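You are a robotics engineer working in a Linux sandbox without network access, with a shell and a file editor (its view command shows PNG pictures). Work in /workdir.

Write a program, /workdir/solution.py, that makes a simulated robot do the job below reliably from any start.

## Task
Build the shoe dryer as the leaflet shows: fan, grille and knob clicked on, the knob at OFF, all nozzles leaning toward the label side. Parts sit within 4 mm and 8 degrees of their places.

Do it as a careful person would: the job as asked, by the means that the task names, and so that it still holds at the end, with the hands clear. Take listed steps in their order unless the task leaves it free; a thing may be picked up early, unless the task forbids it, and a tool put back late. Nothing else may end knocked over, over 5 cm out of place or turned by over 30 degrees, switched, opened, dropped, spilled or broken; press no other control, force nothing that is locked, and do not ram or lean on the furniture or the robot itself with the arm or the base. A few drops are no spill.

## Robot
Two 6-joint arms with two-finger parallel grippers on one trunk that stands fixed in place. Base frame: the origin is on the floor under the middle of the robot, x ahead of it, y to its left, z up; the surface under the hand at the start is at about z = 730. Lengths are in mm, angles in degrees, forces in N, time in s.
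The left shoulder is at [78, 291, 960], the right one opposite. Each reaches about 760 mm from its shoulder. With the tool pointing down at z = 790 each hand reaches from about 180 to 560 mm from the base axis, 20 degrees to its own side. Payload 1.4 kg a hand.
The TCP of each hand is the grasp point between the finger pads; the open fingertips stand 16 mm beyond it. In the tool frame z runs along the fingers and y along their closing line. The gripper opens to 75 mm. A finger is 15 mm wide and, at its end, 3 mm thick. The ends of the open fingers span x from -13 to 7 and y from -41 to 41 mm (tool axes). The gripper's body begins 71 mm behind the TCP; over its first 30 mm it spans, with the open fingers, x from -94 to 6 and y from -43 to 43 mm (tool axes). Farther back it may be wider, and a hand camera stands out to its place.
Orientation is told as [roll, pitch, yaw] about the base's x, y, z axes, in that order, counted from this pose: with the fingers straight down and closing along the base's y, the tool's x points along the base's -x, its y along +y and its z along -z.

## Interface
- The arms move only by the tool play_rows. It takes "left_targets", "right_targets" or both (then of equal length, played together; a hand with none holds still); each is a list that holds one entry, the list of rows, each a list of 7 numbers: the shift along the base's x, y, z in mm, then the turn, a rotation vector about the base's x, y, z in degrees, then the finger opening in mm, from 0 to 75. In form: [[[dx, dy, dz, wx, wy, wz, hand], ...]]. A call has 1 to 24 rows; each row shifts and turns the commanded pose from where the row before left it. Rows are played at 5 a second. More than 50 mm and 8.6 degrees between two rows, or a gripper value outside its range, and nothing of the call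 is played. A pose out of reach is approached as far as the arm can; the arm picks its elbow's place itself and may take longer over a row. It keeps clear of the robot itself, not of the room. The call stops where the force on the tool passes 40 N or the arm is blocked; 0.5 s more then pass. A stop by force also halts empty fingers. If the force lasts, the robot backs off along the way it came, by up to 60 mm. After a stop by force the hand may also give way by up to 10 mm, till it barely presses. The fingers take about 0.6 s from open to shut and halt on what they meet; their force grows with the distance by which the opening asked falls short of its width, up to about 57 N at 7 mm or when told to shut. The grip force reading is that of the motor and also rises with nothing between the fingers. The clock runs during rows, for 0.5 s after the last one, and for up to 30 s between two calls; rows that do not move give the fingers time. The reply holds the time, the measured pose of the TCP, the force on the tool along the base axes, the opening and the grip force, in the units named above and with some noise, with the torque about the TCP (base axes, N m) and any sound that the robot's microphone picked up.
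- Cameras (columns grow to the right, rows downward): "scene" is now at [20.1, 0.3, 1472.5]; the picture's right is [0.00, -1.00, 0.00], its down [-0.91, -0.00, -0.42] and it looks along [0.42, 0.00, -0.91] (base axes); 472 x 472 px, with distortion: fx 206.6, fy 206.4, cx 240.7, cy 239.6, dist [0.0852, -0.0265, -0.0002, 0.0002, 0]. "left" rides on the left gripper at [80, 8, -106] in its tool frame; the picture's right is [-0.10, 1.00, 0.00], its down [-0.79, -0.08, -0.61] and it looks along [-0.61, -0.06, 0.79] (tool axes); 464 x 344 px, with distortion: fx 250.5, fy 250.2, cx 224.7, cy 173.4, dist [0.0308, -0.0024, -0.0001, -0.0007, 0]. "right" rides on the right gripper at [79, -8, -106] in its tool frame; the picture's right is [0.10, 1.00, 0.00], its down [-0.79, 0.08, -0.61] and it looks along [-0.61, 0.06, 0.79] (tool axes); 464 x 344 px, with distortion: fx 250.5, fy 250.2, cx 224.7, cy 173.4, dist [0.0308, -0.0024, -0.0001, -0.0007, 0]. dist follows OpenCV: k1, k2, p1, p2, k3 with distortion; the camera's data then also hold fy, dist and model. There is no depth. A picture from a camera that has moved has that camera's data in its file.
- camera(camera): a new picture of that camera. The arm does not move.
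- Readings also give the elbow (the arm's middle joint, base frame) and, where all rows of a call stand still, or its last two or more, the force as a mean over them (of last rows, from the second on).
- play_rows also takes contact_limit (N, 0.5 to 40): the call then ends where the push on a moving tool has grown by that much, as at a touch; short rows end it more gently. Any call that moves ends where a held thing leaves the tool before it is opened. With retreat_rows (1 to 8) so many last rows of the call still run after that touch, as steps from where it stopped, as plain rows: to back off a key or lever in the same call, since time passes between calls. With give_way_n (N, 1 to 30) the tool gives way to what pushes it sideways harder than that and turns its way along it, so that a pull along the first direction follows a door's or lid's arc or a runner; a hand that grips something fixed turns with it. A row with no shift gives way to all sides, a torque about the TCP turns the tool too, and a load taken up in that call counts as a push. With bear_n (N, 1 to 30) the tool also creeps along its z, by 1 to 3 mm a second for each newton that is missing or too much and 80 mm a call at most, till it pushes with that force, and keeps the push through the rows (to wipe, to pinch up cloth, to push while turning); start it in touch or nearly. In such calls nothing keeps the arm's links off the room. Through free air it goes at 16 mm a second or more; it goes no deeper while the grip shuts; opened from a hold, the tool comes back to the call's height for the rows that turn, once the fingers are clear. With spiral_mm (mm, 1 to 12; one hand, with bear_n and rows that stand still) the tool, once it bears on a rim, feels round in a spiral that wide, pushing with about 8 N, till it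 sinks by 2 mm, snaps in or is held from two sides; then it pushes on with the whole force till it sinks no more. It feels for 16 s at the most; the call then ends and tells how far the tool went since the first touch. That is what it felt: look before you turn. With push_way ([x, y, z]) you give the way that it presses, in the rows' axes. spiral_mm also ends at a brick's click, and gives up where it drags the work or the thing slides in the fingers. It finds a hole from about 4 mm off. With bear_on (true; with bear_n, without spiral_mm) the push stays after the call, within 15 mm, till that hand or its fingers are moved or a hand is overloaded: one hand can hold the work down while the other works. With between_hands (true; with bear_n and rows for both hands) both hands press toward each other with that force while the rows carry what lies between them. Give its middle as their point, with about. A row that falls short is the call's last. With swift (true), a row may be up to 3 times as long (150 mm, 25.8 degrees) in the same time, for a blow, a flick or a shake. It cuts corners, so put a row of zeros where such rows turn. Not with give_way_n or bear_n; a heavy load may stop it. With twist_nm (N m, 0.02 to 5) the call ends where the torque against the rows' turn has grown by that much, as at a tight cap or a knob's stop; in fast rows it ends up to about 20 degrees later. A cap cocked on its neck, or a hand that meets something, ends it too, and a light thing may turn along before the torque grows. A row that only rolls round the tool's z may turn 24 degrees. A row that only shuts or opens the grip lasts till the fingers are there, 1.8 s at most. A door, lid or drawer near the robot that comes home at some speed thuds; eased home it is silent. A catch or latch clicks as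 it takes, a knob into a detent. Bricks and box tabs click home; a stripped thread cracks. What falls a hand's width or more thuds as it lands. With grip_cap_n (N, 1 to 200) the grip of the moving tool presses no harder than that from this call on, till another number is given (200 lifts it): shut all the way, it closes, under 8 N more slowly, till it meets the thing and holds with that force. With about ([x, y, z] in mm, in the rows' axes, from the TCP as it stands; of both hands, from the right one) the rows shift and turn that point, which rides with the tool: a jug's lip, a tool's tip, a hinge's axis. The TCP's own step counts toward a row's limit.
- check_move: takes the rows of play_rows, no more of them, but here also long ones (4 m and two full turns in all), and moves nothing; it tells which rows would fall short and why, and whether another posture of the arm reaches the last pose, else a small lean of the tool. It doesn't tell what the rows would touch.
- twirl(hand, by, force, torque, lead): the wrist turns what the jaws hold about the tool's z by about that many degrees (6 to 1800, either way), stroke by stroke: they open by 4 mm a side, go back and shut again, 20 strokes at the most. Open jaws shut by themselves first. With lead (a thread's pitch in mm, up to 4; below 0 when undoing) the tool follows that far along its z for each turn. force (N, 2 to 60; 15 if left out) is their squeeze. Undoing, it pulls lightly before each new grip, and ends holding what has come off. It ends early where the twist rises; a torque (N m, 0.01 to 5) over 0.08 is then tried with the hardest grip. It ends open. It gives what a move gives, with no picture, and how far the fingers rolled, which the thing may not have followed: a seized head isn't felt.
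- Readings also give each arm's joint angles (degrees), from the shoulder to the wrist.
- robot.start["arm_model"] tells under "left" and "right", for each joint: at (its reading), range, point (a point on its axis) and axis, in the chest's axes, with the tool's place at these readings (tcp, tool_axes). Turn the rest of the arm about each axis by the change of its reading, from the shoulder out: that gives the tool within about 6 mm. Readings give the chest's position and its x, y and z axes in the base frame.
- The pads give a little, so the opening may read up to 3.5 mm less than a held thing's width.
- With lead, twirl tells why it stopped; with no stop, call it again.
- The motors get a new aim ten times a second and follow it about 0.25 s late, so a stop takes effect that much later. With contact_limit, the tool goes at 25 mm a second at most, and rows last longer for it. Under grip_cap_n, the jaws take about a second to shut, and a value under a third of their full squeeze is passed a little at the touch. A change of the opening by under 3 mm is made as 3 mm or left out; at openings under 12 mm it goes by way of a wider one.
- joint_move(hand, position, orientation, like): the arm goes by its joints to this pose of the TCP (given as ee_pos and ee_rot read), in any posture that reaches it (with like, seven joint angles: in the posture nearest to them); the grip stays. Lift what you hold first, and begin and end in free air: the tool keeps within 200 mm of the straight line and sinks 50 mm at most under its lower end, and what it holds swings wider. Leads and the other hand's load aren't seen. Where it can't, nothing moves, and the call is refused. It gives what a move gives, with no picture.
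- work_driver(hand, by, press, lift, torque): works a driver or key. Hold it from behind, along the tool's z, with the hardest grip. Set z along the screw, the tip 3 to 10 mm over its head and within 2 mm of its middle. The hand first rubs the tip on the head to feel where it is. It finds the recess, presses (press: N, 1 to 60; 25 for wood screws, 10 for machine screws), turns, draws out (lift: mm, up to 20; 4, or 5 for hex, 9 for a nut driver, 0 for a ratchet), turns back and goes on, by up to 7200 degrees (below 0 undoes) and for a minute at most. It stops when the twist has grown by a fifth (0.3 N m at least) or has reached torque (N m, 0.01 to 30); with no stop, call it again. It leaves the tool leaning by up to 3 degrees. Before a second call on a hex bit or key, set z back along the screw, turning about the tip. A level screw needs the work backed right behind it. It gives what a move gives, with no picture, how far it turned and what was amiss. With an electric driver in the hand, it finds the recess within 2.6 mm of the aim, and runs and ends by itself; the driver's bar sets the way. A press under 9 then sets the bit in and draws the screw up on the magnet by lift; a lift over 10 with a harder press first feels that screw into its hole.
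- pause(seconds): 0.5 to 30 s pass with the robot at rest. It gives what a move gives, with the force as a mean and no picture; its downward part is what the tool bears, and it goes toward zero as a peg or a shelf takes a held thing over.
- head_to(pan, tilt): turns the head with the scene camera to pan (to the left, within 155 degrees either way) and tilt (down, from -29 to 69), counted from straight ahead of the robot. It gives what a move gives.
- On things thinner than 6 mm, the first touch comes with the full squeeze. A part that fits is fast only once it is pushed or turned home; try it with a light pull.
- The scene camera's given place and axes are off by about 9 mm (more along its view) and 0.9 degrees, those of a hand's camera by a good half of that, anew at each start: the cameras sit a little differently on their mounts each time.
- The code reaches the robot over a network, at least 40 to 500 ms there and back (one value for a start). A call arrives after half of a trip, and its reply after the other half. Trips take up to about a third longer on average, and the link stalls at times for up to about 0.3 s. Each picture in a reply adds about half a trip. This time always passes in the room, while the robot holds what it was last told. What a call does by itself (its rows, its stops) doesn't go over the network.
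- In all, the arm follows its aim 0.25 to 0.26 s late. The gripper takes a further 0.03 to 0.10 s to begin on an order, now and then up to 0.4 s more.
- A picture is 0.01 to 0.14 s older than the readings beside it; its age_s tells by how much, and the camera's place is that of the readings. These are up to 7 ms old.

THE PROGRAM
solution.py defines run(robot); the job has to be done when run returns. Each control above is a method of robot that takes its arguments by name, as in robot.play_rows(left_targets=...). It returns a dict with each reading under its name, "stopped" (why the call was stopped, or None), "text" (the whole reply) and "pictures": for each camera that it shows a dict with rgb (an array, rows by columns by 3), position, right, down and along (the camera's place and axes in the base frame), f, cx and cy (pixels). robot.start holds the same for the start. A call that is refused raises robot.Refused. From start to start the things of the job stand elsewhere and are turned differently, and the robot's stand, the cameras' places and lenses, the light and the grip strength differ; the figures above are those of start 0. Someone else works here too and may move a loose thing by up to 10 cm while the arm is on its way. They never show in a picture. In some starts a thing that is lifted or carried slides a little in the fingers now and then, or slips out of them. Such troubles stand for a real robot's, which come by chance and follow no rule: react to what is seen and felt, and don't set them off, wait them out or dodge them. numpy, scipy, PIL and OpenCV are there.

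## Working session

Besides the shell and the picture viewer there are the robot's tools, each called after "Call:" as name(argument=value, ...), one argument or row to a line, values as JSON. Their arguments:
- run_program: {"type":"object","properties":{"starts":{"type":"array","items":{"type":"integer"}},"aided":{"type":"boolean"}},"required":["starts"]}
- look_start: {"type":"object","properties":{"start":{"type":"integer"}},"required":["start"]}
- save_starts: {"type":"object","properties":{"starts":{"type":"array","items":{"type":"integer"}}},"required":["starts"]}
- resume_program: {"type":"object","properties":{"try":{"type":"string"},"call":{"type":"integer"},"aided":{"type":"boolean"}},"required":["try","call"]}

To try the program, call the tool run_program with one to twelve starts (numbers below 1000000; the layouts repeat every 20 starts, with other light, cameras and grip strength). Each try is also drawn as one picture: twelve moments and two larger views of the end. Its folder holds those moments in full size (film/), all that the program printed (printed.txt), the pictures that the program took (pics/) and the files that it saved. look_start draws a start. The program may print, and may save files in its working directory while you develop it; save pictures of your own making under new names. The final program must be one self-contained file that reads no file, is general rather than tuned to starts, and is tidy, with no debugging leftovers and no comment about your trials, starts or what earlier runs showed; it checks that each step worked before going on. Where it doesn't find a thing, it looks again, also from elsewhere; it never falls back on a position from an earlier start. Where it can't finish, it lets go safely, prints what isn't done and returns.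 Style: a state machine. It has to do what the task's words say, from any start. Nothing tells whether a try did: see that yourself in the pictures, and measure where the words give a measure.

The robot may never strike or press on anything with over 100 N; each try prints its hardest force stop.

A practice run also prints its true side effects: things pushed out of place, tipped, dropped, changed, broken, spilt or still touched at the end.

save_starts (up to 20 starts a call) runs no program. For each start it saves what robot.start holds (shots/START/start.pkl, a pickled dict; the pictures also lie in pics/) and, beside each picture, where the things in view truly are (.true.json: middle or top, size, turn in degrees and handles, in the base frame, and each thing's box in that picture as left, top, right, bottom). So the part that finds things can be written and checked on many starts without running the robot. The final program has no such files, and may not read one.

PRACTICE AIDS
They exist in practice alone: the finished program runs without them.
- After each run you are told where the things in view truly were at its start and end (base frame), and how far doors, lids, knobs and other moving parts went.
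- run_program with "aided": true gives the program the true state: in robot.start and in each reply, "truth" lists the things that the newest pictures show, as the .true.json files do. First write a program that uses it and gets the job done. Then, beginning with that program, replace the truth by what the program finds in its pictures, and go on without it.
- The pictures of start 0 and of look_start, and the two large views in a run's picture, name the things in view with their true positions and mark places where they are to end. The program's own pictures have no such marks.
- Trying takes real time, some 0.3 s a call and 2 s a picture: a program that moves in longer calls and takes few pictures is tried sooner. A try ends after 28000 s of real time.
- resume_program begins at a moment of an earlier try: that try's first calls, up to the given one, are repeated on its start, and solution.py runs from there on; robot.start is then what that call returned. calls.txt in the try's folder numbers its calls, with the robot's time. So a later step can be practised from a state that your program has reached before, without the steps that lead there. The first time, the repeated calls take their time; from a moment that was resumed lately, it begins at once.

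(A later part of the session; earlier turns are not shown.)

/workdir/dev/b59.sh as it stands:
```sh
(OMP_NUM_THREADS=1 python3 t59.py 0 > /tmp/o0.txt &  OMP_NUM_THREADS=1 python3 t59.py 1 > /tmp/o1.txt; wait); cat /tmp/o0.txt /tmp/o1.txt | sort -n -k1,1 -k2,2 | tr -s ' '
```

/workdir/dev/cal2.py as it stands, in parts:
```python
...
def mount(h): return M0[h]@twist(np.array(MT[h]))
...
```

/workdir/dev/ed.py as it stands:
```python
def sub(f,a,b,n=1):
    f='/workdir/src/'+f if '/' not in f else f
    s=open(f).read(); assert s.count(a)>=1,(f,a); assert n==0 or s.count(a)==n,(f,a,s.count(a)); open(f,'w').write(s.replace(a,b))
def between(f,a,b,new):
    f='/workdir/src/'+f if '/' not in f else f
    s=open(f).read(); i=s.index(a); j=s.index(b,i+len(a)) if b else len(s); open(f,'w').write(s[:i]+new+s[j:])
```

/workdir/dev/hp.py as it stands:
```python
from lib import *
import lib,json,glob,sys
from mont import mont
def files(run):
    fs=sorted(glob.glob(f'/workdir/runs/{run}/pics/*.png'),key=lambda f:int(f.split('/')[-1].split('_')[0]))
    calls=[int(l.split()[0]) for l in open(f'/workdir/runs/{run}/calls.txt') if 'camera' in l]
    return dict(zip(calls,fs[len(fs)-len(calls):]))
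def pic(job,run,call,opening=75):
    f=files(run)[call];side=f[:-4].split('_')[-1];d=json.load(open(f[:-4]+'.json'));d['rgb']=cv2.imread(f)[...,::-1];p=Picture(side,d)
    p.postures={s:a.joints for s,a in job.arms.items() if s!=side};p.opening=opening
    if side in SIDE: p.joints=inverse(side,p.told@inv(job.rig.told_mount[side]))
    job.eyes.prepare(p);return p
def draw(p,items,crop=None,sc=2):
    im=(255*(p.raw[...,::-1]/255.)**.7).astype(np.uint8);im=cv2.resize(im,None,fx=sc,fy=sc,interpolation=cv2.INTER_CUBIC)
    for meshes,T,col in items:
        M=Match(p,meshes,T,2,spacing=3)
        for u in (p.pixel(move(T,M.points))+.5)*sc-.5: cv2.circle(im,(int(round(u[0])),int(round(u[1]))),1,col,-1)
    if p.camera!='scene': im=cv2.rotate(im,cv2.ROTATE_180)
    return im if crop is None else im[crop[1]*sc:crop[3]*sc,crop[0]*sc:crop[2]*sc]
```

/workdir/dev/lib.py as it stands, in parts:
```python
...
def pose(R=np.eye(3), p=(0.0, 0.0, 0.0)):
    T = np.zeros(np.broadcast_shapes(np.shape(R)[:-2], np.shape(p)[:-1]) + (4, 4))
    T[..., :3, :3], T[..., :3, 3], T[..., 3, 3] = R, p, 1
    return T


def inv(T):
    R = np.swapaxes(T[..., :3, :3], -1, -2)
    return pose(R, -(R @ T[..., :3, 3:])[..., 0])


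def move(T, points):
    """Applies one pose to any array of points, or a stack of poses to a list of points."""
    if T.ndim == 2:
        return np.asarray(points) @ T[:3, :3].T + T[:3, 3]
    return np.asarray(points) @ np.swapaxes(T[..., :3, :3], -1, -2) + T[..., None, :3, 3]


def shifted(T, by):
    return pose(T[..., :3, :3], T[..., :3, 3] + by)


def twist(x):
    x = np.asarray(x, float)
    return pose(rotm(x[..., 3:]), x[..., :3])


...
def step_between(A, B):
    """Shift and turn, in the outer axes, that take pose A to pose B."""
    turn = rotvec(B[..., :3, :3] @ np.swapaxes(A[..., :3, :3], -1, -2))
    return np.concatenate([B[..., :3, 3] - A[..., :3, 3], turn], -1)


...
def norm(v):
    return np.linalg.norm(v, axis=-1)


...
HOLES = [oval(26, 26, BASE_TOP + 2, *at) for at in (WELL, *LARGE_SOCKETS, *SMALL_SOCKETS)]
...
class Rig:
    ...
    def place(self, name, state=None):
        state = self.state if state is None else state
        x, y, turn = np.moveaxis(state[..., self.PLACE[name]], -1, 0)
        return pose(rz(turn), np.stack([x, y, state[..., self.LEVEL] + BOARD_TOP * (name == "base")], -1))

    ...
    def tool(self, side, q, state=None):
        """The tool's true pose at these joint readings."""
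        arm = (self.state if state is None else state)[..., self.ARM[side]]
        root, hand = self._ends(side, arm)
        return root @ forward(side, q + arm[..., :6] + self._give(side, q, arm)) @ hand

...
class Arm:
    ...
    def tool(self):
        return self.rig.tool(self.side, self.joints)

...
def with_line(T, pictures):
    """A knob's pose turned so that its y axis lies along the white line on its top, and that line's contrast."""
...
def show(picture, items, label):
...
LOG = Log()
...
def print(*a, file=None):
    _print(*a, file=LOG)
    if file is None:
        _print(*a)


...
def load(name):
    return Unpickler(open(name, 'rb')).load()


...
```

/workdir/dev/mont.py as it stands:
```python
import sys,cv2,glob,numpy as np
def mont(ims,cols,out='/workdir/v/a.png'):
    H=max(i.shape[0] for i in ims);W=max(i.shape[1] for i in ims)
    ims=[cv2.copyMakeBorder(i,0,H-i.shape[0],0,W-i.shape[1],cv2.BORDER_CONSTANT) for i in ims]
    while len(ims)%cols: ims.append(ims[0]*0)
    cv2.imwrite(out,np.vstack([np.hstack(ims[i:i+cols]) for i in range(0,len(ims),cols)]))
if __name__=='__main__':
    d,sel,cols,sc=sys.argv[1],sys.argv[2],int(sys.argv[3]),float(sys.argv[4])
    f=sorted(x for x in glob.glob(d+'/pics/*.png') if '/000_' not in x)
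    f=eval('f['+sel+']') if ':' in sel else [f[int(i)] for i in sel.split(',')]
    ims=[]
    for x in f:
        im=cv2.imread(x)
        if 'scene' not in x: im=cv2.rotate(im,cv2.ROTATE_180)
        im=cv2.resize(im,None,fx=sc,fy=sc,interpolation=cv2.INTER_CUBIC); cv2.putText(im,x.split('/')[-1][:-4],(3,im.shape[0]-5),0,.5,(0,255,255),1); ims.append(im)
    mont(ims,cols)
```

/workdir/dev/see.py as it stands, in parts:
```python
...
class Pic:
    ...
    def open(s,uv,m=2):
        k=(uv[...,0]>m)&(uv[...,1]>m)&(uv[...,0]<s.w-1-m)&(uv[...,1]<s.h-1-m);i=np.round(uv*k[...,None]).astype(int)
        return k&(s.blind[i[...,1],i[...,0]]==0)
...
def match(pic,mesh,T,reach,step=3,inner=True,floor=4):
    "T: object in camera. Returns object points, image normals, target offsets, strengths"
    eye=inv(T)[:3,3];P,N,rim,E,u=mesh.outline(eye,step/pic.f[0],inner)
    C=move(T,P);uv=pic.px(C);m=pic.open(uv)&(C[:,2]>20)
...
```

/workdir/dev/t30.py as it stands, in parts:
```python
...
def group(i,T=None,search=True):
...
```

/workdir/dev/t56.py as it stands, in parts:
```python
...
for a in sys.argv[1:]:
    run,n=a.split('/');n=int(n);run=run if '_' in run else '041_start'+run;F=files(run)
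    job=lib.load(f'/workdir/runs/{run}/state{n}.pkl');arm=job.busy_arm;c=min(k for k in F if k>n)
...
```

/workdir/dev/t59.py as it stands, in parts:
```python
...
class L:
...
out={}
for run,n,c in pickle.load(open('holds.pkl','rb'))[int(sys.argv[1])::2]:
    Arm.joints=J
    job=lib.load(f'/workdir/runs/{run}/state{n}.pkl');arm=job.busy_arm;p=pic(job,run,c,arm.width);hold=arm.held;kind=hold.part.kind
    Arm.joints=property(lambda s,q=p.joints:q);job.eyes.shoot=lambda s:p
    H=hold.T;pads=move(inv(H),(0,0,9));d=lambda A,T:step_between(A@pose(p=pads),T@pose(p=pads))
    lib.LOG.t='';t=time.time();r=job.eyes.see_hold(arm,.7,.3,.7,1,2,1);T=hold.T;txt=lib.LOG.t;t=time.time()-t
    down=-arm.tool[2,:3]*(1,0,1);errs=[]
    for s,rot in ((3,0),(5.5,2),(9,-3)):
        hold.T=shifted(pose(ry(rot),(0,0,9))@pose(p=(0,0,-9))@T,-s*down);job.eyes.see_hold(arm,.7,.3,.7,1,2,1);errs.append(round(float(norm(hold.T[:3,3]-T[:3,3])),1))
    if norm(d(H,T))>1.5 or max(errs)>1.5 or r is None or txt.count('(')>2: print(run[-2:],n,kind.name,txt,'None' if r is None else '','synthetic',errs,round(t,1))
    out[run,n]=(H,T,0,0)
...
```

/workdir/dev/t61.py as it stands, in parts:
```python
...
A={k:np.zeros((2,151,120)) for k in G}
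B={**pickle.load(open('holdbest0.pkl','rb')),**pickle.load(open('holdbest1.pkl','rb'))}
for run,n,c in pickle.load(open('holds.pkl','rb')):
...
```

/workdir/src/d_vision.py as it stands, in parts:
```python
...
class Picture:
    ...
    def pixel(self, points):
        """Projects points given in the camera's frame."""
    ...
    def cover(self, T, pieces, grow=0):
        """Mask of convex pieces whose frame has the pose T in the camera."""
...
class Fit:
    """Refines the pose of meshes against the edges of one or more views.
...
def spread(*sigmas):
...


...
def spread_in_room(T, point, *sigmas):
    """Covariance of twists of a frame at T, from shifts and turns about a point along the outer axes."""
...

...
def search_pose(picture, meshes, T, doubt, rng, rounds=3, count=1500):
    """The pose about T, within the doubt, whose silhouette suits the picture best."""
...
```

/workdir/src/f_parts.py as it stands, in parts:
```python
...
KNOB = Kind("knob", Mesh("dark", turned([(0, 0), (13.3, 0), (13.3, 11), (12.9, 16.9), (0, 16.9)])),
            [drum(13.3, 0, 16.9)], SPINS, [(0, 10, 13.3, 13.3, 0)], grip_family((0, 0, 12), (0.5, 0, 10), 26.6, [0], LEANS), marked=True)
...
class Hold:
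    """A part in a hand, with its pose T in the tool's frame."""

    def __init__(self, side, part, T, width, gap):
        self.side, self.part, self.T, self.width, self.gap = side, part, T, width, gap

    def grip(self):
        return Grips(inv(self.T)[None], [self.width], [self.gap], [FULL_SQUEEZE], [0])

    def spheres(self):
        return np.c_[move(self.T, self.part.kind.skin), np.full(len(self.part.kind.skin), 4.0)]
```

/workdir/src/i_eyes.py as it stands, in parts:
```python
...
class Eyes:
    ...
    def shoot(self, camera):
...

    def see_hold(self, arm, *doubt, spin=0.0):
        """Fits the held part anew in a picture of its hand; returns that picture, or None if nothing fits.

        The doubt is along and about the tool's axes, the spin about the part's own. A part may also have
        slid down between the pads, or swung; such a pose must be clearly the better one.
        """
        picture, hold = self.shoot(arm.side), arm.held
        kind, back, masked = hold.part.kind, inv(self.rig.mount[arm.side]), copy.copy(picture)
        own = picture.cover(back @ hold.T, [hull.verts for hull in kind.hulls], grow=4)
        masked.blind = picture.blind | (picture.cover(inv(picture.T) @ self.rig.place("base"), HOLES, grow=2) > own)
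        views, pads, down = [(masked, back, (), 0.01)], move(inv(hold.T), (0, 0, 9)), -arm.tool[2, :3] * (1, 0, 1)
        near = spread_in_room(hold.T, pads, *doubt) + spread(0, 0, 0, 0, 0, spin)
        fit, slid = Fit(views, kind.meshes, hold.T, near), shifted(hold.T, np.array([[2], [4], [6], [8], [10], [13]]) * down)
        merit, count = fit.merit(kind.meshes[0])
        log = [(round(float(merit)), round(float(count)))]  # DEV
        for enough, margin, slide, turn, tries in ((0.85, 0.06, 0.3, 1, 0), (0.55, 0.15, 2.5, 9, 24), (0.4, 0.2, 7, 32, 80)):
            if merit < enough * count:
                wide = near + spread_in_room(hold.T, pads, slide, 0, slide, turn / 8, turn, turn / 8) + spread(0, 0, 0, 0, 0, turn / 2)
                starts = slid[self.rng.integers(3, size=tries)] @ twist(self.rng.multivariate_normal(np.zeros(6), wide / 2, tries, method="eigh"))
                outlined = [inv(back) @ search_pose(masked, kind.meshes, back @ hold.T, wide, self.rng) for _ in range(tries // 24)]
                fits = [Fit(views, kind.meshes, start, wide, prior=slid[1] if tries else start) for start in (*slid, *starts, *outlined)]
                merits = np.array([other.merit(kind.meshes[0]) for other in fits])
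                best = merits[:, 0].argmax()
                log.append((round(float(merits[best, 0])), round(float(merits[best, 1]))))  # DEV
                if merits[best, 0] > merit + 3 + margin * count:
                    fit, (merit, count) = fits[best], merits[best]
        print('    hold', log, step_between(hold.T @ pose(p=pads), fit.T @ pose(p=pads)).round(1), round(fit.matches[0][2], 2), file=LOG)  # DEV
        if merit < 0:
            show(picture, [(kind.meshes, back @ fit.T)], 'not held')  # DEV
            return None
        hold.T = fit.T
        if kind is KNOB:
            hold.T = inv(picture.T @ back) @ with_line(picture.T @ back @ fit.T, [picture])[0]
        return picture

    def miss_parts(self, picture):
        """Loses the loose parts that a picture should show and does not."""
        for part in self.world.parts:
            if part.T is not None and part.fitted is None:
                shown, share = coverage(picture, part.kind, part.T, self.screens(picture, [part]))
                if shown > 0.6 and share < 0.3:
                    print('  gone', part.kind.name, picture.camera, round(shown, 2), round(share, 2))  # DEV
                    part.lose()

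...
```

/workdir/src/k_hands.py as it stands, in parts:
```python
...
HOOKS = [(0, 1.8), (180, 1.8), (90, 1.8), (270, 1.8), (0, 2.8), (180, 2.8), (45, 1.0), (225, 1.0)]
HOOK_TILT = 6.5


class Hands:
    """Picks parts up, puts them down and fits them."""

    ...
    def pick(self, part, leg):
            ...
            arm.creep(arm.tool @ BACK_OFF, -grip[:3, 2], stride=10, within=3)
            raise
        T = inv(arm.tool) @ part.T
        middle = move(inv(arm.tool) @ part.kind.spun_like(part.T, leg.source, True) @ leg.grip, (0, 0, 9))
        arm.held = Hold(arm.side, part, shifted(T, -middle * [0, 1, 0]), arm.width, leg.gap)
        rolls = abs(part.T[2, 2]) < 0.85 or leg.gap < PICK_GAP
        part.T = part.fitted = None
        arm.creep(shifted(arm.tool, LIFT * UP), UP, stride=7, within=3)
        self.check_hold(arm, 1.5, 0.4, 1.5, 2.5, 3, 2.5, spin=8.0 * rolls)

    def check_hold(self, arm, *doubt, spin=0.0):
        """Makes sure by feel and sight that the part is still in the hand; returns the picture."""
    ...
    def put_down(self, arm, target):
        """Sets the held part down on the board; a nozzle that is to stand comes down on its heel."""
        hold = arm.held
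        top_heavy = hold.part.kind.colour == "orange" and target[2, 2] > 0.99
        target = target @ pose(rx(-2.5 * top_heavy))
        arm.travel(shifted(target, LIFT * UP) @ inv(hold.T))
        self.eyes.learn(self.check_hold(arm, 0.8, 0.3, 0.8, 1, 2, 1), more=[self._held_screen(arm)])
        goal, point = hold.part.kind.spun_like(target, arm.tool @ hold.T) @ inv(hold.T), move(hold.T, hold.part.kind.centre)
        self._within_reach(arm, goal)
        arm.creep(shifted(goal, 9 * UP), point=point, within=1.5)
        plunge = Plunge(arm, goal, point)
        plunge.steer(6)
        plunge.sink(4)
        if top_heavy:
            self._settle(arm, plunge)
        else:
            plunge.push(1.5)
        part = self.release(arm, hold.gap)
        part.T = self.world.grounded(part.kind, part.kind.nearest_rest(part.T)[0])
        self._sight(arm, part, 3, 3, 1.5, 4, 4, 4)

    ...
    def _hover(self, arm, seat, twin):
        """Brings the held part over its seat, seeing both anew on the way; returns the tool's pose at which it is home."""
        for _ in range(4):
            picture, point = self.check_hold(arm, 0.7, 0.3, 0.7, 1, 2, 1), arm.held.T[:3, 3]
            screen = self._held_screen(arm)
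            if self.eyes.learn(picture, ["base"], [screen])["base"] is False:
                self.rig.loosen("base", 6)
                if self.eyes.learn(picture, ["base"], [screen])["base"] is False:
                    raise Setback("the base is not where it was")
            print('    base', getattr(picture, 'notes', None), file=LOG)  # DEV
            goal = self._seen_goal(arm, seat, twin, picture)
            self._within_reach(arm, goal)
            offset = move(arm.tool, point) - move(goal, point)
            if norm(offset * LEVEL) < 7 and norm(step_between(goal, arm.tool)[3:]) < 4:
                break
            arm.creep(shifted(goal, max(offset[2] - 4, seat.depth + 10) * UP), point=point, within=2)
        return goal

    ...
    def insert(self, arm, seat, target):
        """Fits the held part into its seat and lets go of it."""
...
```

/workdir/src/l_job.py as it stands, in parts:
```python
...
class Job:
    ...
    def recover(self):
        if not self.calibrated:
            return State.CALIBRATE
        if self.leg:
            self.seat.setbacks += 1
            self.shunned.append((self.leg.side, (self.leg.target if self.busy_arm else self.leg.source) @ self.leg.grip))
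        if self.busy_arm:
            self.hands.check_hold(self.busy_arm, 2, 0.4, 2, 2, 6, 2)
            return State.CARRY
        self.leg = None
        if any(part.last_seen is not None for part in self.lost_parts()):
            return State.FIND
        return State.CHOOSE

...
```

```bash
cd /workdir/dev; cat > t60.py <<'E'
from hp import *
import pickle,os
B={**pickle.load(open('holdbest0.pkl','rb')),**pickle.load(open('holdbest1.pkl','rb'))};H={(r,n):c for r,n,c in pickle.load(open('holds.pkl','rb'))}
ims=[];W=int(os.environ.get('W',120));sc=int(os.environ.get('S',4))
for a in sys.argv[1:]:
    run,n=a.split('/');n=int(n);run='041_start'+run
    job=lib.load(f'/workdir/runs/{run}/state{n}.pkl');arm=job.busy_arm;p=pic(job,run,H[run,n],arm.width)
    T0,T1,m0,m1=B[run,n];back=inv(job.rig.mount[arm.side]);k=arm.held.part.kind
    u=p.pixel(move(back@T0,k.centre));cx,cy=int(p.width-u[0]),int(p.height-u[1]);x0,y0=np.clip(cx-W//2,0,p.width-W),np.clip(cy-W//2-10,0,p.height-W-10)
    im=draw(p,[(k.meshes,back@T0,(255,0,0)),(k.meshes,back@T1,(0,255,0))],(x0,y0,x0+W,y0+W+10),sc).copy();cv2.putText(im,a+' %.1f'%arm.width,(4,20),0,.7,(0,255,255),2);ims.append(im)
mont(ims,4)
E
W=160 S=3 python3 t60.py 21/780 21/1320 27/468 25/497 25/858 25/862 25/1069 27/1018; grep -n -E "^[0-9]+ [A-Z_]+ |width|hold|try" ../runs/041_start21/log.txt | awk -F: '$1>455 && $1<760' | cut -c1-110 | head -60
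```

```text
464:   try (1.7, 0) True [-3.2  1.6 -0.5] 11.0
475:532 CHECK 827.2
479:533 CHOOSE 827.2
481:536 PICK 832.8
498:    width 41.9 43.8 [ 1.1 -0.3  1.8  0.2  0.2  0.4]
504:    hold 69 0.97 [0.97] [ 0.2  1.1  0.  -0.9  0.3  0.1] -0.06
505:559 CARRY 860.9
507:559 INSERT 860.9
508:    hold 71 0.83 [0.82] [ 0.   0.   0.1 -0.  -0.1 -0.1] 0.06
550:   try (0, 0) True [-1.2 -0.9 -0.5] 11.0
562:604 CHECK 914.7
566:605 CHOOSE 914.7
568:608 PICK 921.1
583:    width 32.2 34.0 [ 0.9  1.   1.9 -0.1 -0.  -0.2]
589:    hold 94 0.9 [0.89] [-0.3  1.2 -0.3 -1.2 -0.1 -0.2] -0.23
590:629 CARRY 943.8
592:629 INSERT 943.8
593:    hold 65 0.62 [0.14, 0.2, 0.13, 0.25, 0.41] [13.3 -1.4 -1.1  1.4 27.1 -0.4] -0.12
598:    hold 95 0.52 [0.22, 0.25, 0.4, 0.26, 0.37] [-8.4  0.1  8.2 -1.  -5.9 -1.8] -0.07
604:    hold 96 0.39 [0.37, 0.37, 0.4, 0.45, 0.4] [ 2.1 -0.2 -0.4  0.1  1.7 -0.2] -0.02
634:   try (0, 0) False [-5.5  4.5  1.8] 18.0
643:    hold 96 0.51 [0.38, 0.42, 0.45, 0.51, 0.52] [-3.2  0.   3.2 -0.5  3.  -1.4] 0.1
672:   try (1.7, 0) False [-1.6  4.2  4.3] 18.0
680:    hold 98 0.47 [0.46, 0.42, 0.46] [-0.1  0.1  0.1 -0.1  0.   0. ] -0.02
705:   try (-1.7, 0) False [2.4 4.3 4.6] 18.0
713:    hold 97 0.43 [0.43, 0.45, 0.43, 0.44, 0.46] [-0.1  0.   0.  -0.  -0.1 -0. ] -0.01
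742:   try (0, 1.6) False [-0.3  4.4  2.2] 18.0
751:    hold 97 0.51 [0.5, 0.46, 0.46] [ 0.2 -0.  -0.1  0.   0.3 -0. ] -0.01
```

View /workdir/v/a.png

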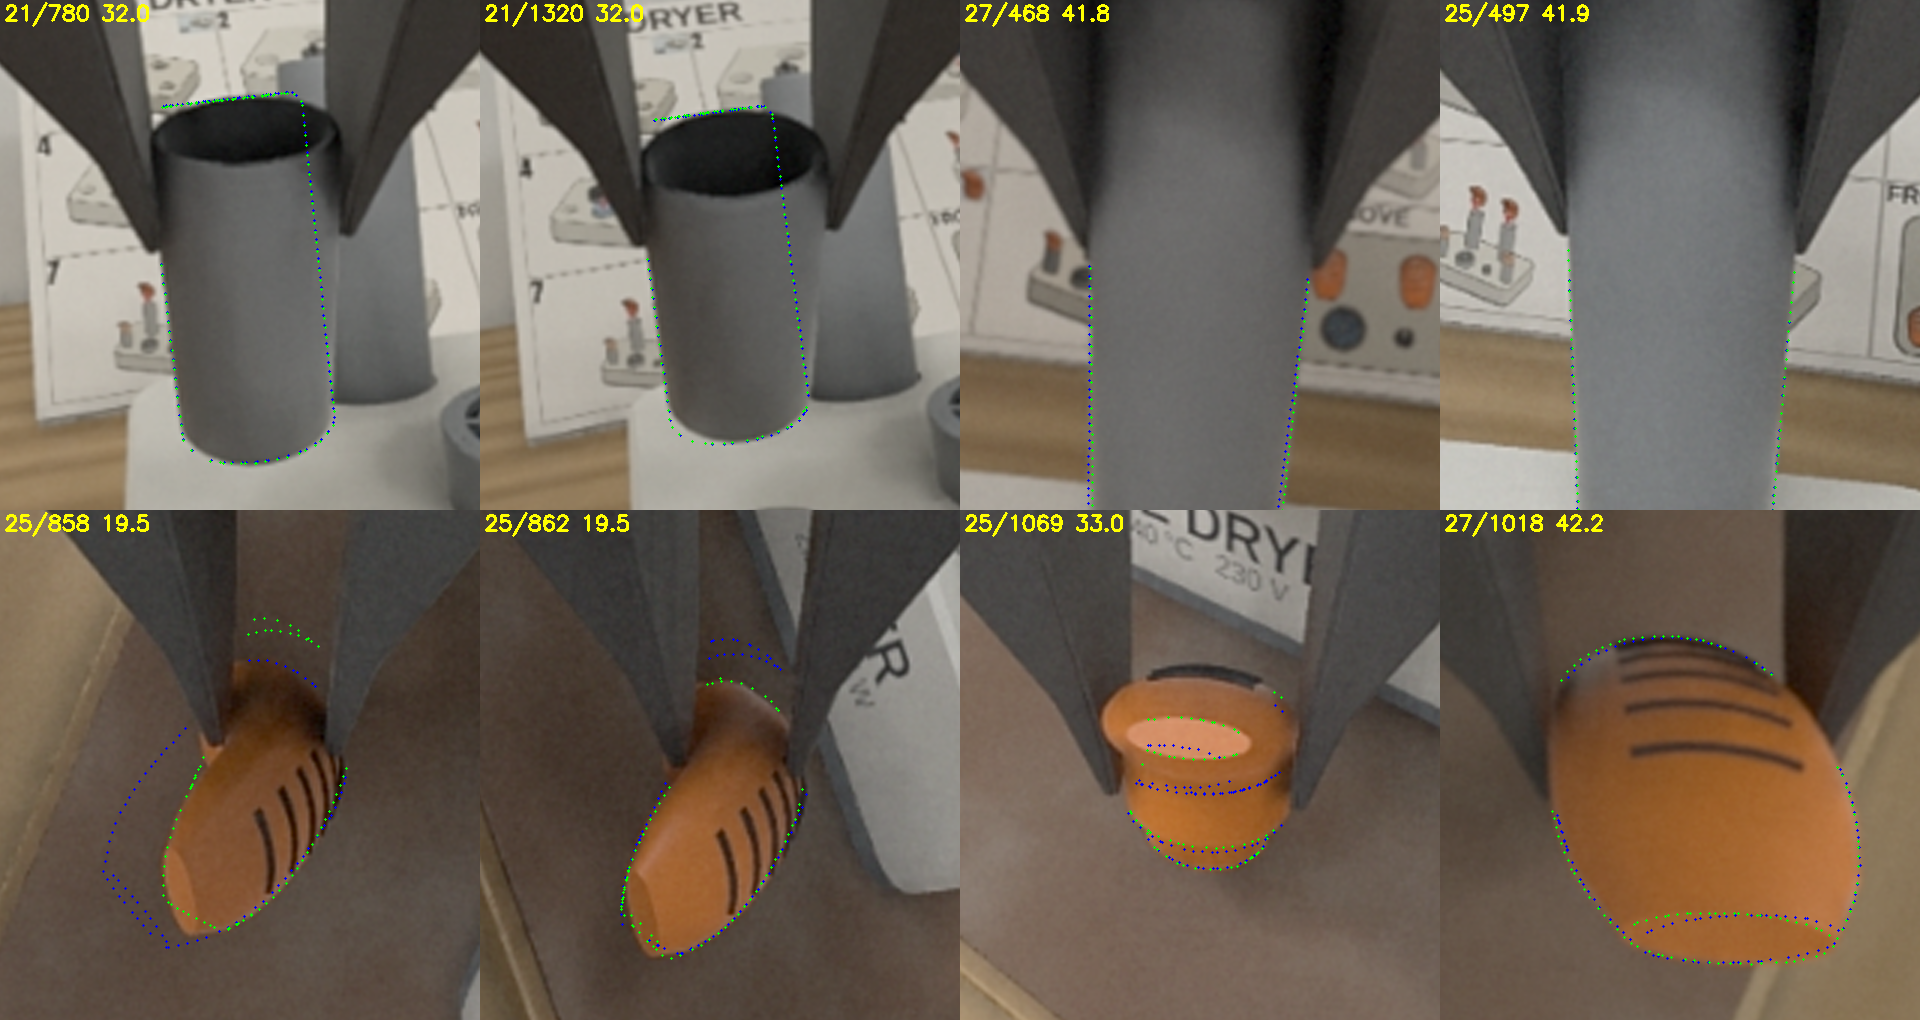

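```bash
cd /workdir/dev; cat > /tmp/e1.py <<'E'
import sys; sys.path.insert(0,'/workdir/dev')
from ed import *
between('i_eyes.py','''    def see_hold(''','''    def miss_parts(''','''    def see_hold(self, arm, *doubt, spin=0.0):
        """Fits the held part anew in a picture of its hand; returns that picture, or None if nothing fits.

        The doubt is along and about the tool's axes, the spin about the part's own. A part may also have
        slid down between the pads, or swung; such a pose must be clearly the better one.
        """
        picture, hold = self.shoot(arm.side), arm.held
        kind, back, masked = hold.part.kind, inv(self.rig.mount[arm.side]), copy.copy(picture)
        own = picture.cover(back @ hold.T, [hull.verts for hull in kind.hulls], grow=4)
        masked.blind = picture.blind | (picture.cover(inv(picture.T) @ self.rig.place("base"), HOLES, grow=2) > own)
        views, pads, down = [(masked, back, (), 0.01)], move(inv(hold.T), (0, 0, 9)), -arm.tool[2, :3] * (1, 0, 1)
        sliding = np.r_[2.0 * down @ hold.T[:3, :3], 0, 0, 0]
        near = spread_in_room(hold.T, pads, *doubt) + spread(0, 0, 0, 0, 0, spin) + np.outer(sliding, sliding)
        fit = Fit(views, kind.meshes, hold.T, near)
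        merit, count = fit.merit(kind.meshes[0])
        log = [(round(float(merit)), round(float(count)))]  # DEV
        for enough, margin, slide, turn, tries in ((0.85, 0.06, 0, 1, 0), (0.6, 0.15, 2.5, 9, 24), (0.4, 0.2, 7, 32, 96)):
            if merit < enough * count:
                slid = shifted(hold.first if tries else hold.T, np.arange(0, 14, 2)[:, None] * down)
                wide = near + spread_in_room(hold.T, pads, slide, 0, slide, turn / 8, turn, turn / 8) + spread(0, 0, 0, 0, 0, turn / 2)
                starts = slid[self.rng.integers(5, size=tries)] @ twist(self.rng.multivariate_normal(np.zeros(6), wide / 2, tries, method="eigh"))
                outlined = [inv(back) @ search_pose(masked, kind.meshes, back @ slid[2], wide, self.rng) for _ in range(tries // 24)]
                fits = [Fit(views, kind.meshes, start, wide, prior=slid[2] if tries else start) for start in (*slid, *starts, *outlined)]
                merits = np.array([other.merit(kind.meshes[0]) for other in fits])
                best = merits[:, 0].argmax()
                log.append((round(float(merits[best, 0])), round(float(merits[best, 1]))))  # DEV
                if merits[best, 0] > merit + 3 + margin * count:
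                    fit, (merit, count) = fits[best], merits[best]
        print('    hold', log, step_between(hold.T @ pose(p=pads), fit.T @ pose(p=pads)).round(1), round(fit.matches[0][2], 2), file=LOG)  # DEV
        if merit < 0.08 * count:
            show(picture, [(kind.meshes, back @ fit.T)], 'not held')  # DEV
            return None
        hold.T = fit.T
        if kind is KNOB:
            hold.T = inv(picture.T @ back) @ with_line(picture.T @ back @ fit.T, [picture])[0]
        return picture

''')
sub('f_parts.py','''    """A part in a hand, with its pose T in the tool's frame."""

    def __init__(self, side, part, T, width, gap):
        self.side, self.part, self.T, self.width, self.gap = side, part, T, width, gap
''','''    """A part in a hand, with its pose T in the tool's frame and the pose that it had at first."""

    def __init__(self, side, part, T, width, gap):
        self.side, self.part, self.T, self.first, self.width, self.gap = side, part, T, T, width, gap
''')
sub('k_hands.py','''        self.check_hold(arm, 1.5, 0.4, 1.5, 2.5, 3, 2.5, spin=8.0 * rolls)
''','''        self.check_hold(arm, 1.2, 0.4, 1.2, 2.5, 3, 2.5, spin=8.0 * rolls)
        arm.held.first = arm.held.T
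''')
sub('k_hands.py','self.check_hold(arm, 0.8, 0.3, 0.8, 1, 2, 1)','self.check_hold(arm, *STEADY)')
sub('k_hands.py','self.check_hold(arm, 0.7, 0.3, 0.7, 1, 2, 1)','self.check_hold(arm, *STEADY)')
sub('k_hands.py','''HOOK_TILT = 6.5
''','''HOOK_TILT = 6.5
# How far a part may have moved in the fingers, along and about the tool's axes.
STEADY = (0.45, 0.25, 0.45, 0.8, 1.3, 0.8)
JOLTED = (1.5, 0.4, 1.5, 2, 5, 2)
''')
sub('l_job.py','2, 0.4, 2, 2, 6, 2)','*JOLTED)',2)
sub('/workdir/dev/t59.py','.7,.3,.7,1,2,1','*STEADY',2)
sub('/workdir/dev/t59.py','H=hold.T;','H=hold.first=hold.T;')
sub('/workdir/dev/t59.py','hold.T=shifted(','hold.T=hold.first=shifted(')
sub('/workdir/dev/t59.py','norm(hold.T[:3,3]-T[:3,3])','norm((arm.tool[:3,:3]@(hold.T[:3,3]-T[:3,3]))*(1,1,.4))')
sub('/workdir/dev/t59.py',"or txt.count('(')>2",'')
E
python3 /tmp/e1.py; cd ..; python3 build.py; cd dev; sh b59.sh
```

```text
20 424 long tube hold [(41, 67), (40, 67)] [ 0. -0.1 0.2 -0.1 -0. 0. ] -0.26 synthetic [0.3, 1.5, 2.8] 0.1
20 482 long tube hold [(60, 74), (60, 74)] [ 0. 0.1 0.1 -0. 0.2 0. ] -0.13 synthetic [0.5, 1.6, 1.3] 0.1
21 559 long tube hold [(47, 62), (50, 63)] [ 0.2 0. 0.3 -0.1 -0.2 -0. ] 0.08 synthetic [1.0, 3.1, 2.5] 0.1
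21 629 short tube hold [(9, 82), (61, 82)] [ 2.3 -0.1 6.1 1. -0.7 -0.1] -0.38 synthetic [0.2, 0.3, 1.2] 0.1
21 780 short tube hold [(16, 80), (17, 79), (20, 86), (27, 87)] [ 0.2 0. 0.1 -0. -0. -0. ] 0.07 synthetic [0.3, 1.4, 2.9] 1.7
21 930 short tube hold [(15, 80), (16, 79), (18, 87), (23, 83)] [ 0.1 0. 0. -0. -0.2 -0.1] 0.06 synthetic [0.2, 0.7, 3.3] 1.7
21 1124 short tube hold [(13, 78), (19, 80), (24, 89), (28, 91)] [-0. 0. -0. -0.1 0. -0.1] -0.01 synthetic [0.4, 1.5, 2.8] 1.7
21 1320 short tube hold [(11, 70), (12, 72), (11, 77), (12, 73)] [ 0. 0. 0.1 -0.1 -0.2 0. ] -0.1 synthetic [0.1, 0.3, 2.4] 1.4
21 1631 small nozzle hold [(23, 59), (23, 60), (28, 58), (30, 57)] [-0.1 0. 0.1 -0. -0.1 -0. ] -0.17 synthetic [0.1, 2.7, 0.6] 2.0
21 1984 large nozzle hold [(19, 34), (20, 33), (24, 29)] [ 0. -0. -0. -0. -0.1 0.1] 0.04 synthetic [0.4, 1.4, 1.9] 0.5
21 2058 large nozzle hold [(77, 104), (77, 104)] [ 0.3 0.1 -0.2 0.4 0.2 -0. ] 0.3 synthetic [0.2, 0.5, 1.6] 0.1
23 550 long tube hold [(48, 71), (47, 70)] [ 0.2 0. 0.2 0.1 -0.1 -0.2] -0.15 synthetic [0.2, 1.1, 2.4] 0.1
23 610 short tube hold [(37, 69), (37, 69), (35, 68)] [-0.1 0. 0.1 0.1 -0.1 -0.1] -0.24 synthetic [0.0, 0.2, 1.6] 0.4
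25 424 knob hold [(30, 39), (30, 37)] [-0.1 0. 0. 0.1 0.1 -0. ] -0.29 line 0.91 8.7 -6.3 synthetic [0.4, 0.5, 0.8] 0.1
25 497 long tube hold [(40, 79), (40, 79), (37, 96)] [-0. 0. -0. 0.1 0. -0.1] -0.01 synthetic [0.9, 1.5, 2.1] 0.6
25 555 long tube hold [(61, 67)] [ 0. -0. -0. -0. -0.1 -0. ] 0.08 synthetic [0.2, 1.1, 2.7] 0.0
25 858 small nozzle hold [(-44, 67), (-38, 64), (-24, 64), (11, 54)] [ -6.3 -0.2 11.8 3.3 -30.4 -3.6] -0.04 synthetic [17.6, 1.4, 2.0] 1.9
25 862 small nozzle hold [(6, 54), (6, 54), (5, 56), (24, 51)] [-9.6 -2.8 7.9 -8.4 18.5 -3.2] -0.15 synthetic [0.8, 1.8, 0.9] 2.0
25 1019 small nozzle hold [(28, 46), (34, 46)] [-0.3 0.1 1.1 0.1 0.4 0.2] 0.04 synthetic [0.9, 1.3, 2.8] 0.1
25 1069 small nozzle hold [(6, 58), (8, 57), (18, 51), (35, 51)] [-2.8 -0.1 2.5 -0.5 4.2 -1.8] 0.02 synthetic [0.2, 0.3, 0.4] 2.0
25 1116 small nozzle hold [(9, 62), (10, 62), (13, 61), (35, 56)] [-3.1 -0.1 2.8 -0.6 4.6 -0.6] 0.05 synthetic [0.2, 0.2, 0.2] 2.1
27 468 long tube hold [(24, 70), (23, 70), (23, 73), (28, 71)] [-0. -0. -0.2 0.6 0.3 -0.3] 0.23 synthetic [1.5, 3.8, 1.0] 1.9
27 604 short tube hold [(55, 81), (56, 81)] [-0. -0. -0. 0.1 -0. -0. ] -0.33 synthetic [0.0, 0.2, 1.6] 0.1
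27 1018 large nozzle hold [(29, 94), (31, 92), (44, 91), (53, 94)] [ 1.3 0.1 -2.1 -3.2 0.9 3.6] -0.0 synthetic [0.2, 0.6, 0.3] 2.1
```

```bash
cd /workdir; python3 - <<'E'
import re,glob,collections
D=collections.defaultdict(list)
for f in sorted(glob.glob('runs/041*/log.txt')+glob.glob('runs/039*/log.txt')):
    L=open(f).read().split('\n');kind=None;tr=''
    for l in L:
        m=re.match(r'   ([a-z ]+) \[(\(|None)',l)
        if m and 'carry' not in l: kind=m.group(1)
        if l.startswith('   try'): tr+='+' if 'True' in l else '-'
        if re.match(r'\d+ (CHECK|RECOVER)',l) and tr: D[kind].append(tr);tr=''
for k,v in D.items(): print(k,' '.join(v))
E
grep -n "try (0, 0) False" runs/041_start2[057]/log.txt runs/041_start23/log.txt| head -20
```

```text
 base + + + --+ + --+ + + + + + + + + + --+ + -+ + + + + + + + ---+ + --- ----- + + + + + + + + + + + + + + + + + + + + + + + + + + -+ + + + + + -+ + ----- ----- ----- ----- + + --+ ----- + + + + + --+ + + + + + + + + + + + + + --+ + + -+ + + -+ + -+ + + +
large nozzle + + + + + + + + + + +
small nozzle +
long tube +
runs/041_start20/log.txt:810:   try (0, 0) False [-3.3 -0.6  6.3] 18.0
runs/041_start25/log.txt:572:   try (0, 0) False [ 9.8  2.1 16.1] 7.0
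runs/041_start27/log.txt:79:   try (0, 0) False [ 0.2  0.3 12. ] 5.0
runs/041_start27/log.txt:350:   try (0, 0) False [2.9 2.  8.7] 5.0
runs/041_start27/log.txt:610:   try (0, 0) False [ 9.8  2.4 14.5] 7.0
```

```bash
cd /workdir; sed -n 535,640p runs/041_start25/log.txt | grep -v -E "shot|creep" | cut -c1-120; echo; sed -n 590,612p runs/041_start27/log.txt | grep -v -E "shot|creep" | cut -c1-120
```

```text
615 CARRY 883.6
   carry [(0.0, [('right', [505.0, -151.0, 784.0], 20), ('right', [505.0, -151.0, 784.0], 20)])]
615 INSERT 883.6
    hold 88 0.96 [0.96] [ 0.1 -0.  -0.3  0.  -0.   0. ] -0.33
    base [(True, 'base', 114, 0.98, 2.8, 1.95)]
    seen 118 0.98 [-0.6  0.1  0.7 -0.1  0.3 -0.1]
      order 20.5 [0 0 0] [-1.8  0.9 19.2] [-2.6 -1.7  1.2] 
      order 20.5 [0 0 0] [ 0.6  0.6 18.7] [-2.6 -1.3 -0.5] 
      order 20.5 [0 0 0] [ 0.6  0.4 18.5] [-1.2 -0.5  0.3] 
      order 20.5 [0 0 0] [ 0.6  0.2 18.6] [ 0.9 -0.2  0.4] 
      order 20.5 [0 0 0] [ 0.6  0.2 18.6] [ 0.5  0.6 -0.3] 
    seen 135 0.98 [ 1.  -1.3 -0.2  0.1 -0.1 -0.1]
    servo [-1.   1.6 19.6]
      order 21.4 [0 0 0] [-1.1  0.8 19.2] [ 1.   0.9 -0.8] 
      order 21.4 [0 0 0] [-0.5 -0.6 19.1] [-1.2  0.6  0.3] 
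      order 21.4 [0 0 0] [-0.6 -0.4 19. ] [-1.7  0.1 -0.4] 
      order 21.4 [0 0 0] [ 0.1 -0.1 19.4] [-2.3 -0.9 -0.6] 
    seen 136 0.98 [ 0.8 -1.8  0.3 -0.1 -0.1 -0.2]
    servo [ 0.3  0.4 18.9]
      order 18.0 [0 0 0] [ 0.7  0.7 18.2] [-0.7 -0.1  0. ] 
      order 15.0 [0 0 0] [ 1.6  0.8 17.1] [1.1 1.4 2.2] 
      order 17.1 [ 0.  0. -3.] [ 1.4  0.6 16.6] [1.3 1.6 4.3] 
      order 16.6 [ 0.  0. -5.] [ 0.9  1.  16.2] [0.2 0.3 6.8] 
      stir 1.0 [ 4.5  0.8 16.8] [0.4 1.  4.8]
      order 16.8 [ 0.  0. -5.] [ 3.7  1.4 16.3] [0.3 0.  4.9] 
      stir 1.4 [ 8.8  0.2 16.6] [-4.2 -1.6  1. ]
      order 16.6 [ 0.  0. -5.] [ 8.3  0.9 15.9] [1.  0.2 5.9] 
      order 15.9 [ 0.  0. -7.] [ 6.5  0.3 15.3] [-0.5  0.5  8.5] 
      order 15.3 [ 0.  0. -7.] [ 8.2  1.6 15.9] [-0.1 -0.5  6.8] 
      order 15.9 [ 0.  0. -7.] [ 6.2  0.8 15.6] [ 0.5 -0.1  8.1] 
      order 15.6 [ 0.  0. -7.] [ 9.8  2.1 16.1] [-0.5 -0.2  6.8] 
   try (0, 0) False [ 9.8  2.1 16.1] 7.0
      order 16.1 [-0. -0. -1.] [10.   1.5 16.7] [-4.  -1.2  1.2] 
      order 21.7 [0 0 0] [ 1.5 -1.4 17.6] [2.  0.8 0.7] 
      order 26.7 [0 0 0] [-1.  -2.3 18.1] [-1.1 -0.4 -1. ] 
      order 31.7 [0 0 0] [-1.1 -2.4 22.9] [-0.1  0.4 -1.1] 
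      order 36.7 [0 0 0] [ 0.9 -0.9 29. ] [ 0.4 -0.7 -1.2] 
    hold 84 0.84 [0.84] [-0.4  0.2  0.1 -0.2 -0.4  0.1] -0.31
    base [(True, 'base', 108, 0.97, 0.16, 1.71)]
    seen 117 0.98 [-0.3  0.   0.7 -0.1  0.1 -0. ]
    hold 82 0.89 [0.89] [ 0.2 -0.  -0.1  0.1  0.1 -0. ] -0.3
    base [(True, 'base', 137, 0.99, 1.57, 1.81)]
    seen 145 0.99 [ 0.2 -0.1 -0.3 -0.  -0.2  0. ]
      order 21.1 [0 0 0] [ 2.7  1.  23.9] [-0.4  0.2  1. ] 
      order 17.7 [0 0 0] [-1.1 -0.7 17.2] [3.2 1.4 0.1] 
      order 20.7 [0 0 0] [-1.5 -0.5 18. ] [-1.7 -0.5 -0.7] 
      order 23.7 [0 0 0] [ 2.7  0.4 23.7] [0.8 0.9 0.5] 
      order 20.5 [0 0 0] [-1.5 -0.2 18.6] [1.2 0.1 0.1] 
      order 20.5 [0 0 0] [-1.4 -0.1 18.6] [-1.8 -0.1 -0.8] 
    seen 142 0.99 [ 0.5 -0.7 -0.3  0.1 -0.  -0. ]
    servo [-1.7  0.4 18.7]
      order 20.6 [0 0 0] [ 0.8  0.2 20.2] [-1.5 -1.5 -0.6] 
      order 20.6 [0 0 0] [ 0.9  0.2 20.2] [-1.7  0.2 -0.4] 
      order 20.6 [0 0 0] [ 0.8  0.4 20.2] [ 0.2  0.2 -1.2] 
      order 20.6 [0 0 0] [-0.5  0.3 19. ] [0.7 0.6 0.2] 
      order 20.6 [0 0 0] [-0.5  0.1 19. ] [ 1.4  1.5 -0.3] 
    seen 141 0.99 [ 0.5 -1.  -0.2  0.  -0.1 -0.1]
    servo [-0.5  0.4 18.8]
      order 17.4 [0 0 0] [-0.2  0.  17.7] [0.4 1.3 1. ] 
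      order 14.4 [0 0 0] [ 1.9  1.  17.6] [1.1 1.1 1.1] 
      order 17.6 [ 0.  0. -3.] [ 1.6  0.8 16.9] [-0.5 -0.3  2.2] 
      order 16.9 [ 0.  0. -5.] [ 1.3  0.8 16.4] [-3.5 -1.2  3.5] 
      stir 1.0 [ 2.2  0.4 16.8] [-2.1 -0.4  2.7]
      order 16.8 [ 0.  0. -5.] [ 1.6  0.6 16.5] [-2.4 -1.   4.3] 
      stir 1.4 [ 3.1  0.3 17.2] [-3.  -1.2  1.7]
      order 17.2 [ 0.  0. -5.] [ 2.1  1.5 16.5] [-2.2 -0.3  5.3] 
      order 16.5 [ 0.  0. -7.] [ 0.8  0.3 16. ] [-4.  -0.3  5.8] 
      order 16.0 [ 0.  0. -7.] [ 2.7  2.2 16.3] [-0.7 -1.   6.7] 
      order 16.3 [ 0.  0. -7.] [ 0.9 -0.  16.1] [0.  0.4 8. ] 
      order 16.1 [ 0.  0. -7.] [ 4.6  2.4 16.4] [-1.9 -0.2  6. ] 
   try (1.7, 0) False [ 4.6  2.4 16.4] 7.0
      order 16.4 [-0. -0. -1.] [ 5.3  2.6 17.3] [1.1 0.9 1.6] 
      order 22.3 [0 0 0] [-0.1  0.1 18.5] [-0.8 -0.6 -1.2] 
      order 27.3 [0 0 0] [-2.3 -0.8 21.1] [-0.2 -0.1 -1.1] 
      order 32.3 [0 0 0] [ 0.2  0.2 26.9] [-0.7 -0.6 -1.1] 
    hold 81 0.87 [0.87] [ 0.   0.2 -0.  -0.1  0.1  0.1] -0.34
    base [(True, 'base', 99, 1.0, 0.3, 1.64)]
    seen 101 1.0 [-0.2  0.1  0.5 -0.1  0.1 -0. ]
    hold 87 0.91 [0.91] [ 0.3 -0.1 -0.2  0.1  0.2  0.1] -0.36
    base [(True, 'base', 134, 0.99, 1.1, 1.65)]
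    seen 130 0.99 [ 0.3 -0.1 -0.2 -0.  -0.3  0.1]
      order 20.8 [0 0 0] [-0.2 -0.3 21.6] [ 1.8 -0.4  0. ] 
    seen 140 1.0 [-0.1  0.1 -0.5  0.1 -0.   0. ]
    servo [ 0.2 -0.5 21.9]

      order 20.5 [0 0 0] [-1.8  0.6 19.1] [-1.7  0.1 -0.1] 
      order 20.5 [0 0 0] [ 0.1  0.3 18.7] [-2.2 -0.1  0. ] 
    seen 119 0.99 [-0.3 -0.2  0.1  0.1  0.4 -0.1]
    servo [ 0.2  0.5 18.9]
      order 17.7 [0 0 0] [ 0.9  0.8 18.1] [0.2 1.  0.3] 
      order 14.7 [0 0 0] [ 2.5  1.4 16.1] [-0.1 -0.2  0.5] 
      order 11.7 [0 0 0] [ 2.9  1.3 15.9] [ 0.4 -0.3  3.5] 
      order 15.9 [ 0.  0. -3.] [ 2.4  1.2 15.3] [-1.3  0.2  3.7] 
      order 15.3 [ 0.  0. -5.] [ 2.1  1.  14.8] [ 0.9 -0.1  4.8] 
      stir 1.0 [ 4.4  0.7 15.3] [-0.8 -0.1  4.5]
      order 15.3 [ 0.  0. -5.] [ 3.7  1.2 14.8] [1.1 0.9 6.2] 
      stir 1.4 [ 6.2  0.8 15.5] [-3.  -0.6  2.8]
      order 15.5 [ 0.  0. -5.] [ 5.1  1.8 14.8] [-0.7 -0.1  4.2] 
      order 14.8 [ 0.  0. -7.] [ 5.7  2.  14.2] [1.2 0.2 8.4] 
      order 14.2 [ 0.  0. -7.] [ 7.6  2.6 14.3] [ 0.4 -0.6  5.8] 
      order 14.3 [ 0.  0. -7.] [ 9.8  3.3 14.6] [ 1.8 -0.9  6.4] 
      order 14.6 [ 0.  0. -7.] [ 9.8  2.4 14.5] [-0.3 -1.2  5.6] 
   try (0, 0) False [ 9.8  2.4 14.5] 7.0
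      order 14.5 [-0. -0. -1.] [ 9.   0.5 15.4] [0.7 1.2 2.4] 
      order 20.4 [0 0 0] [ 1.6 -0.3 16.1] [-0.5  0.3 -1.7] 
```

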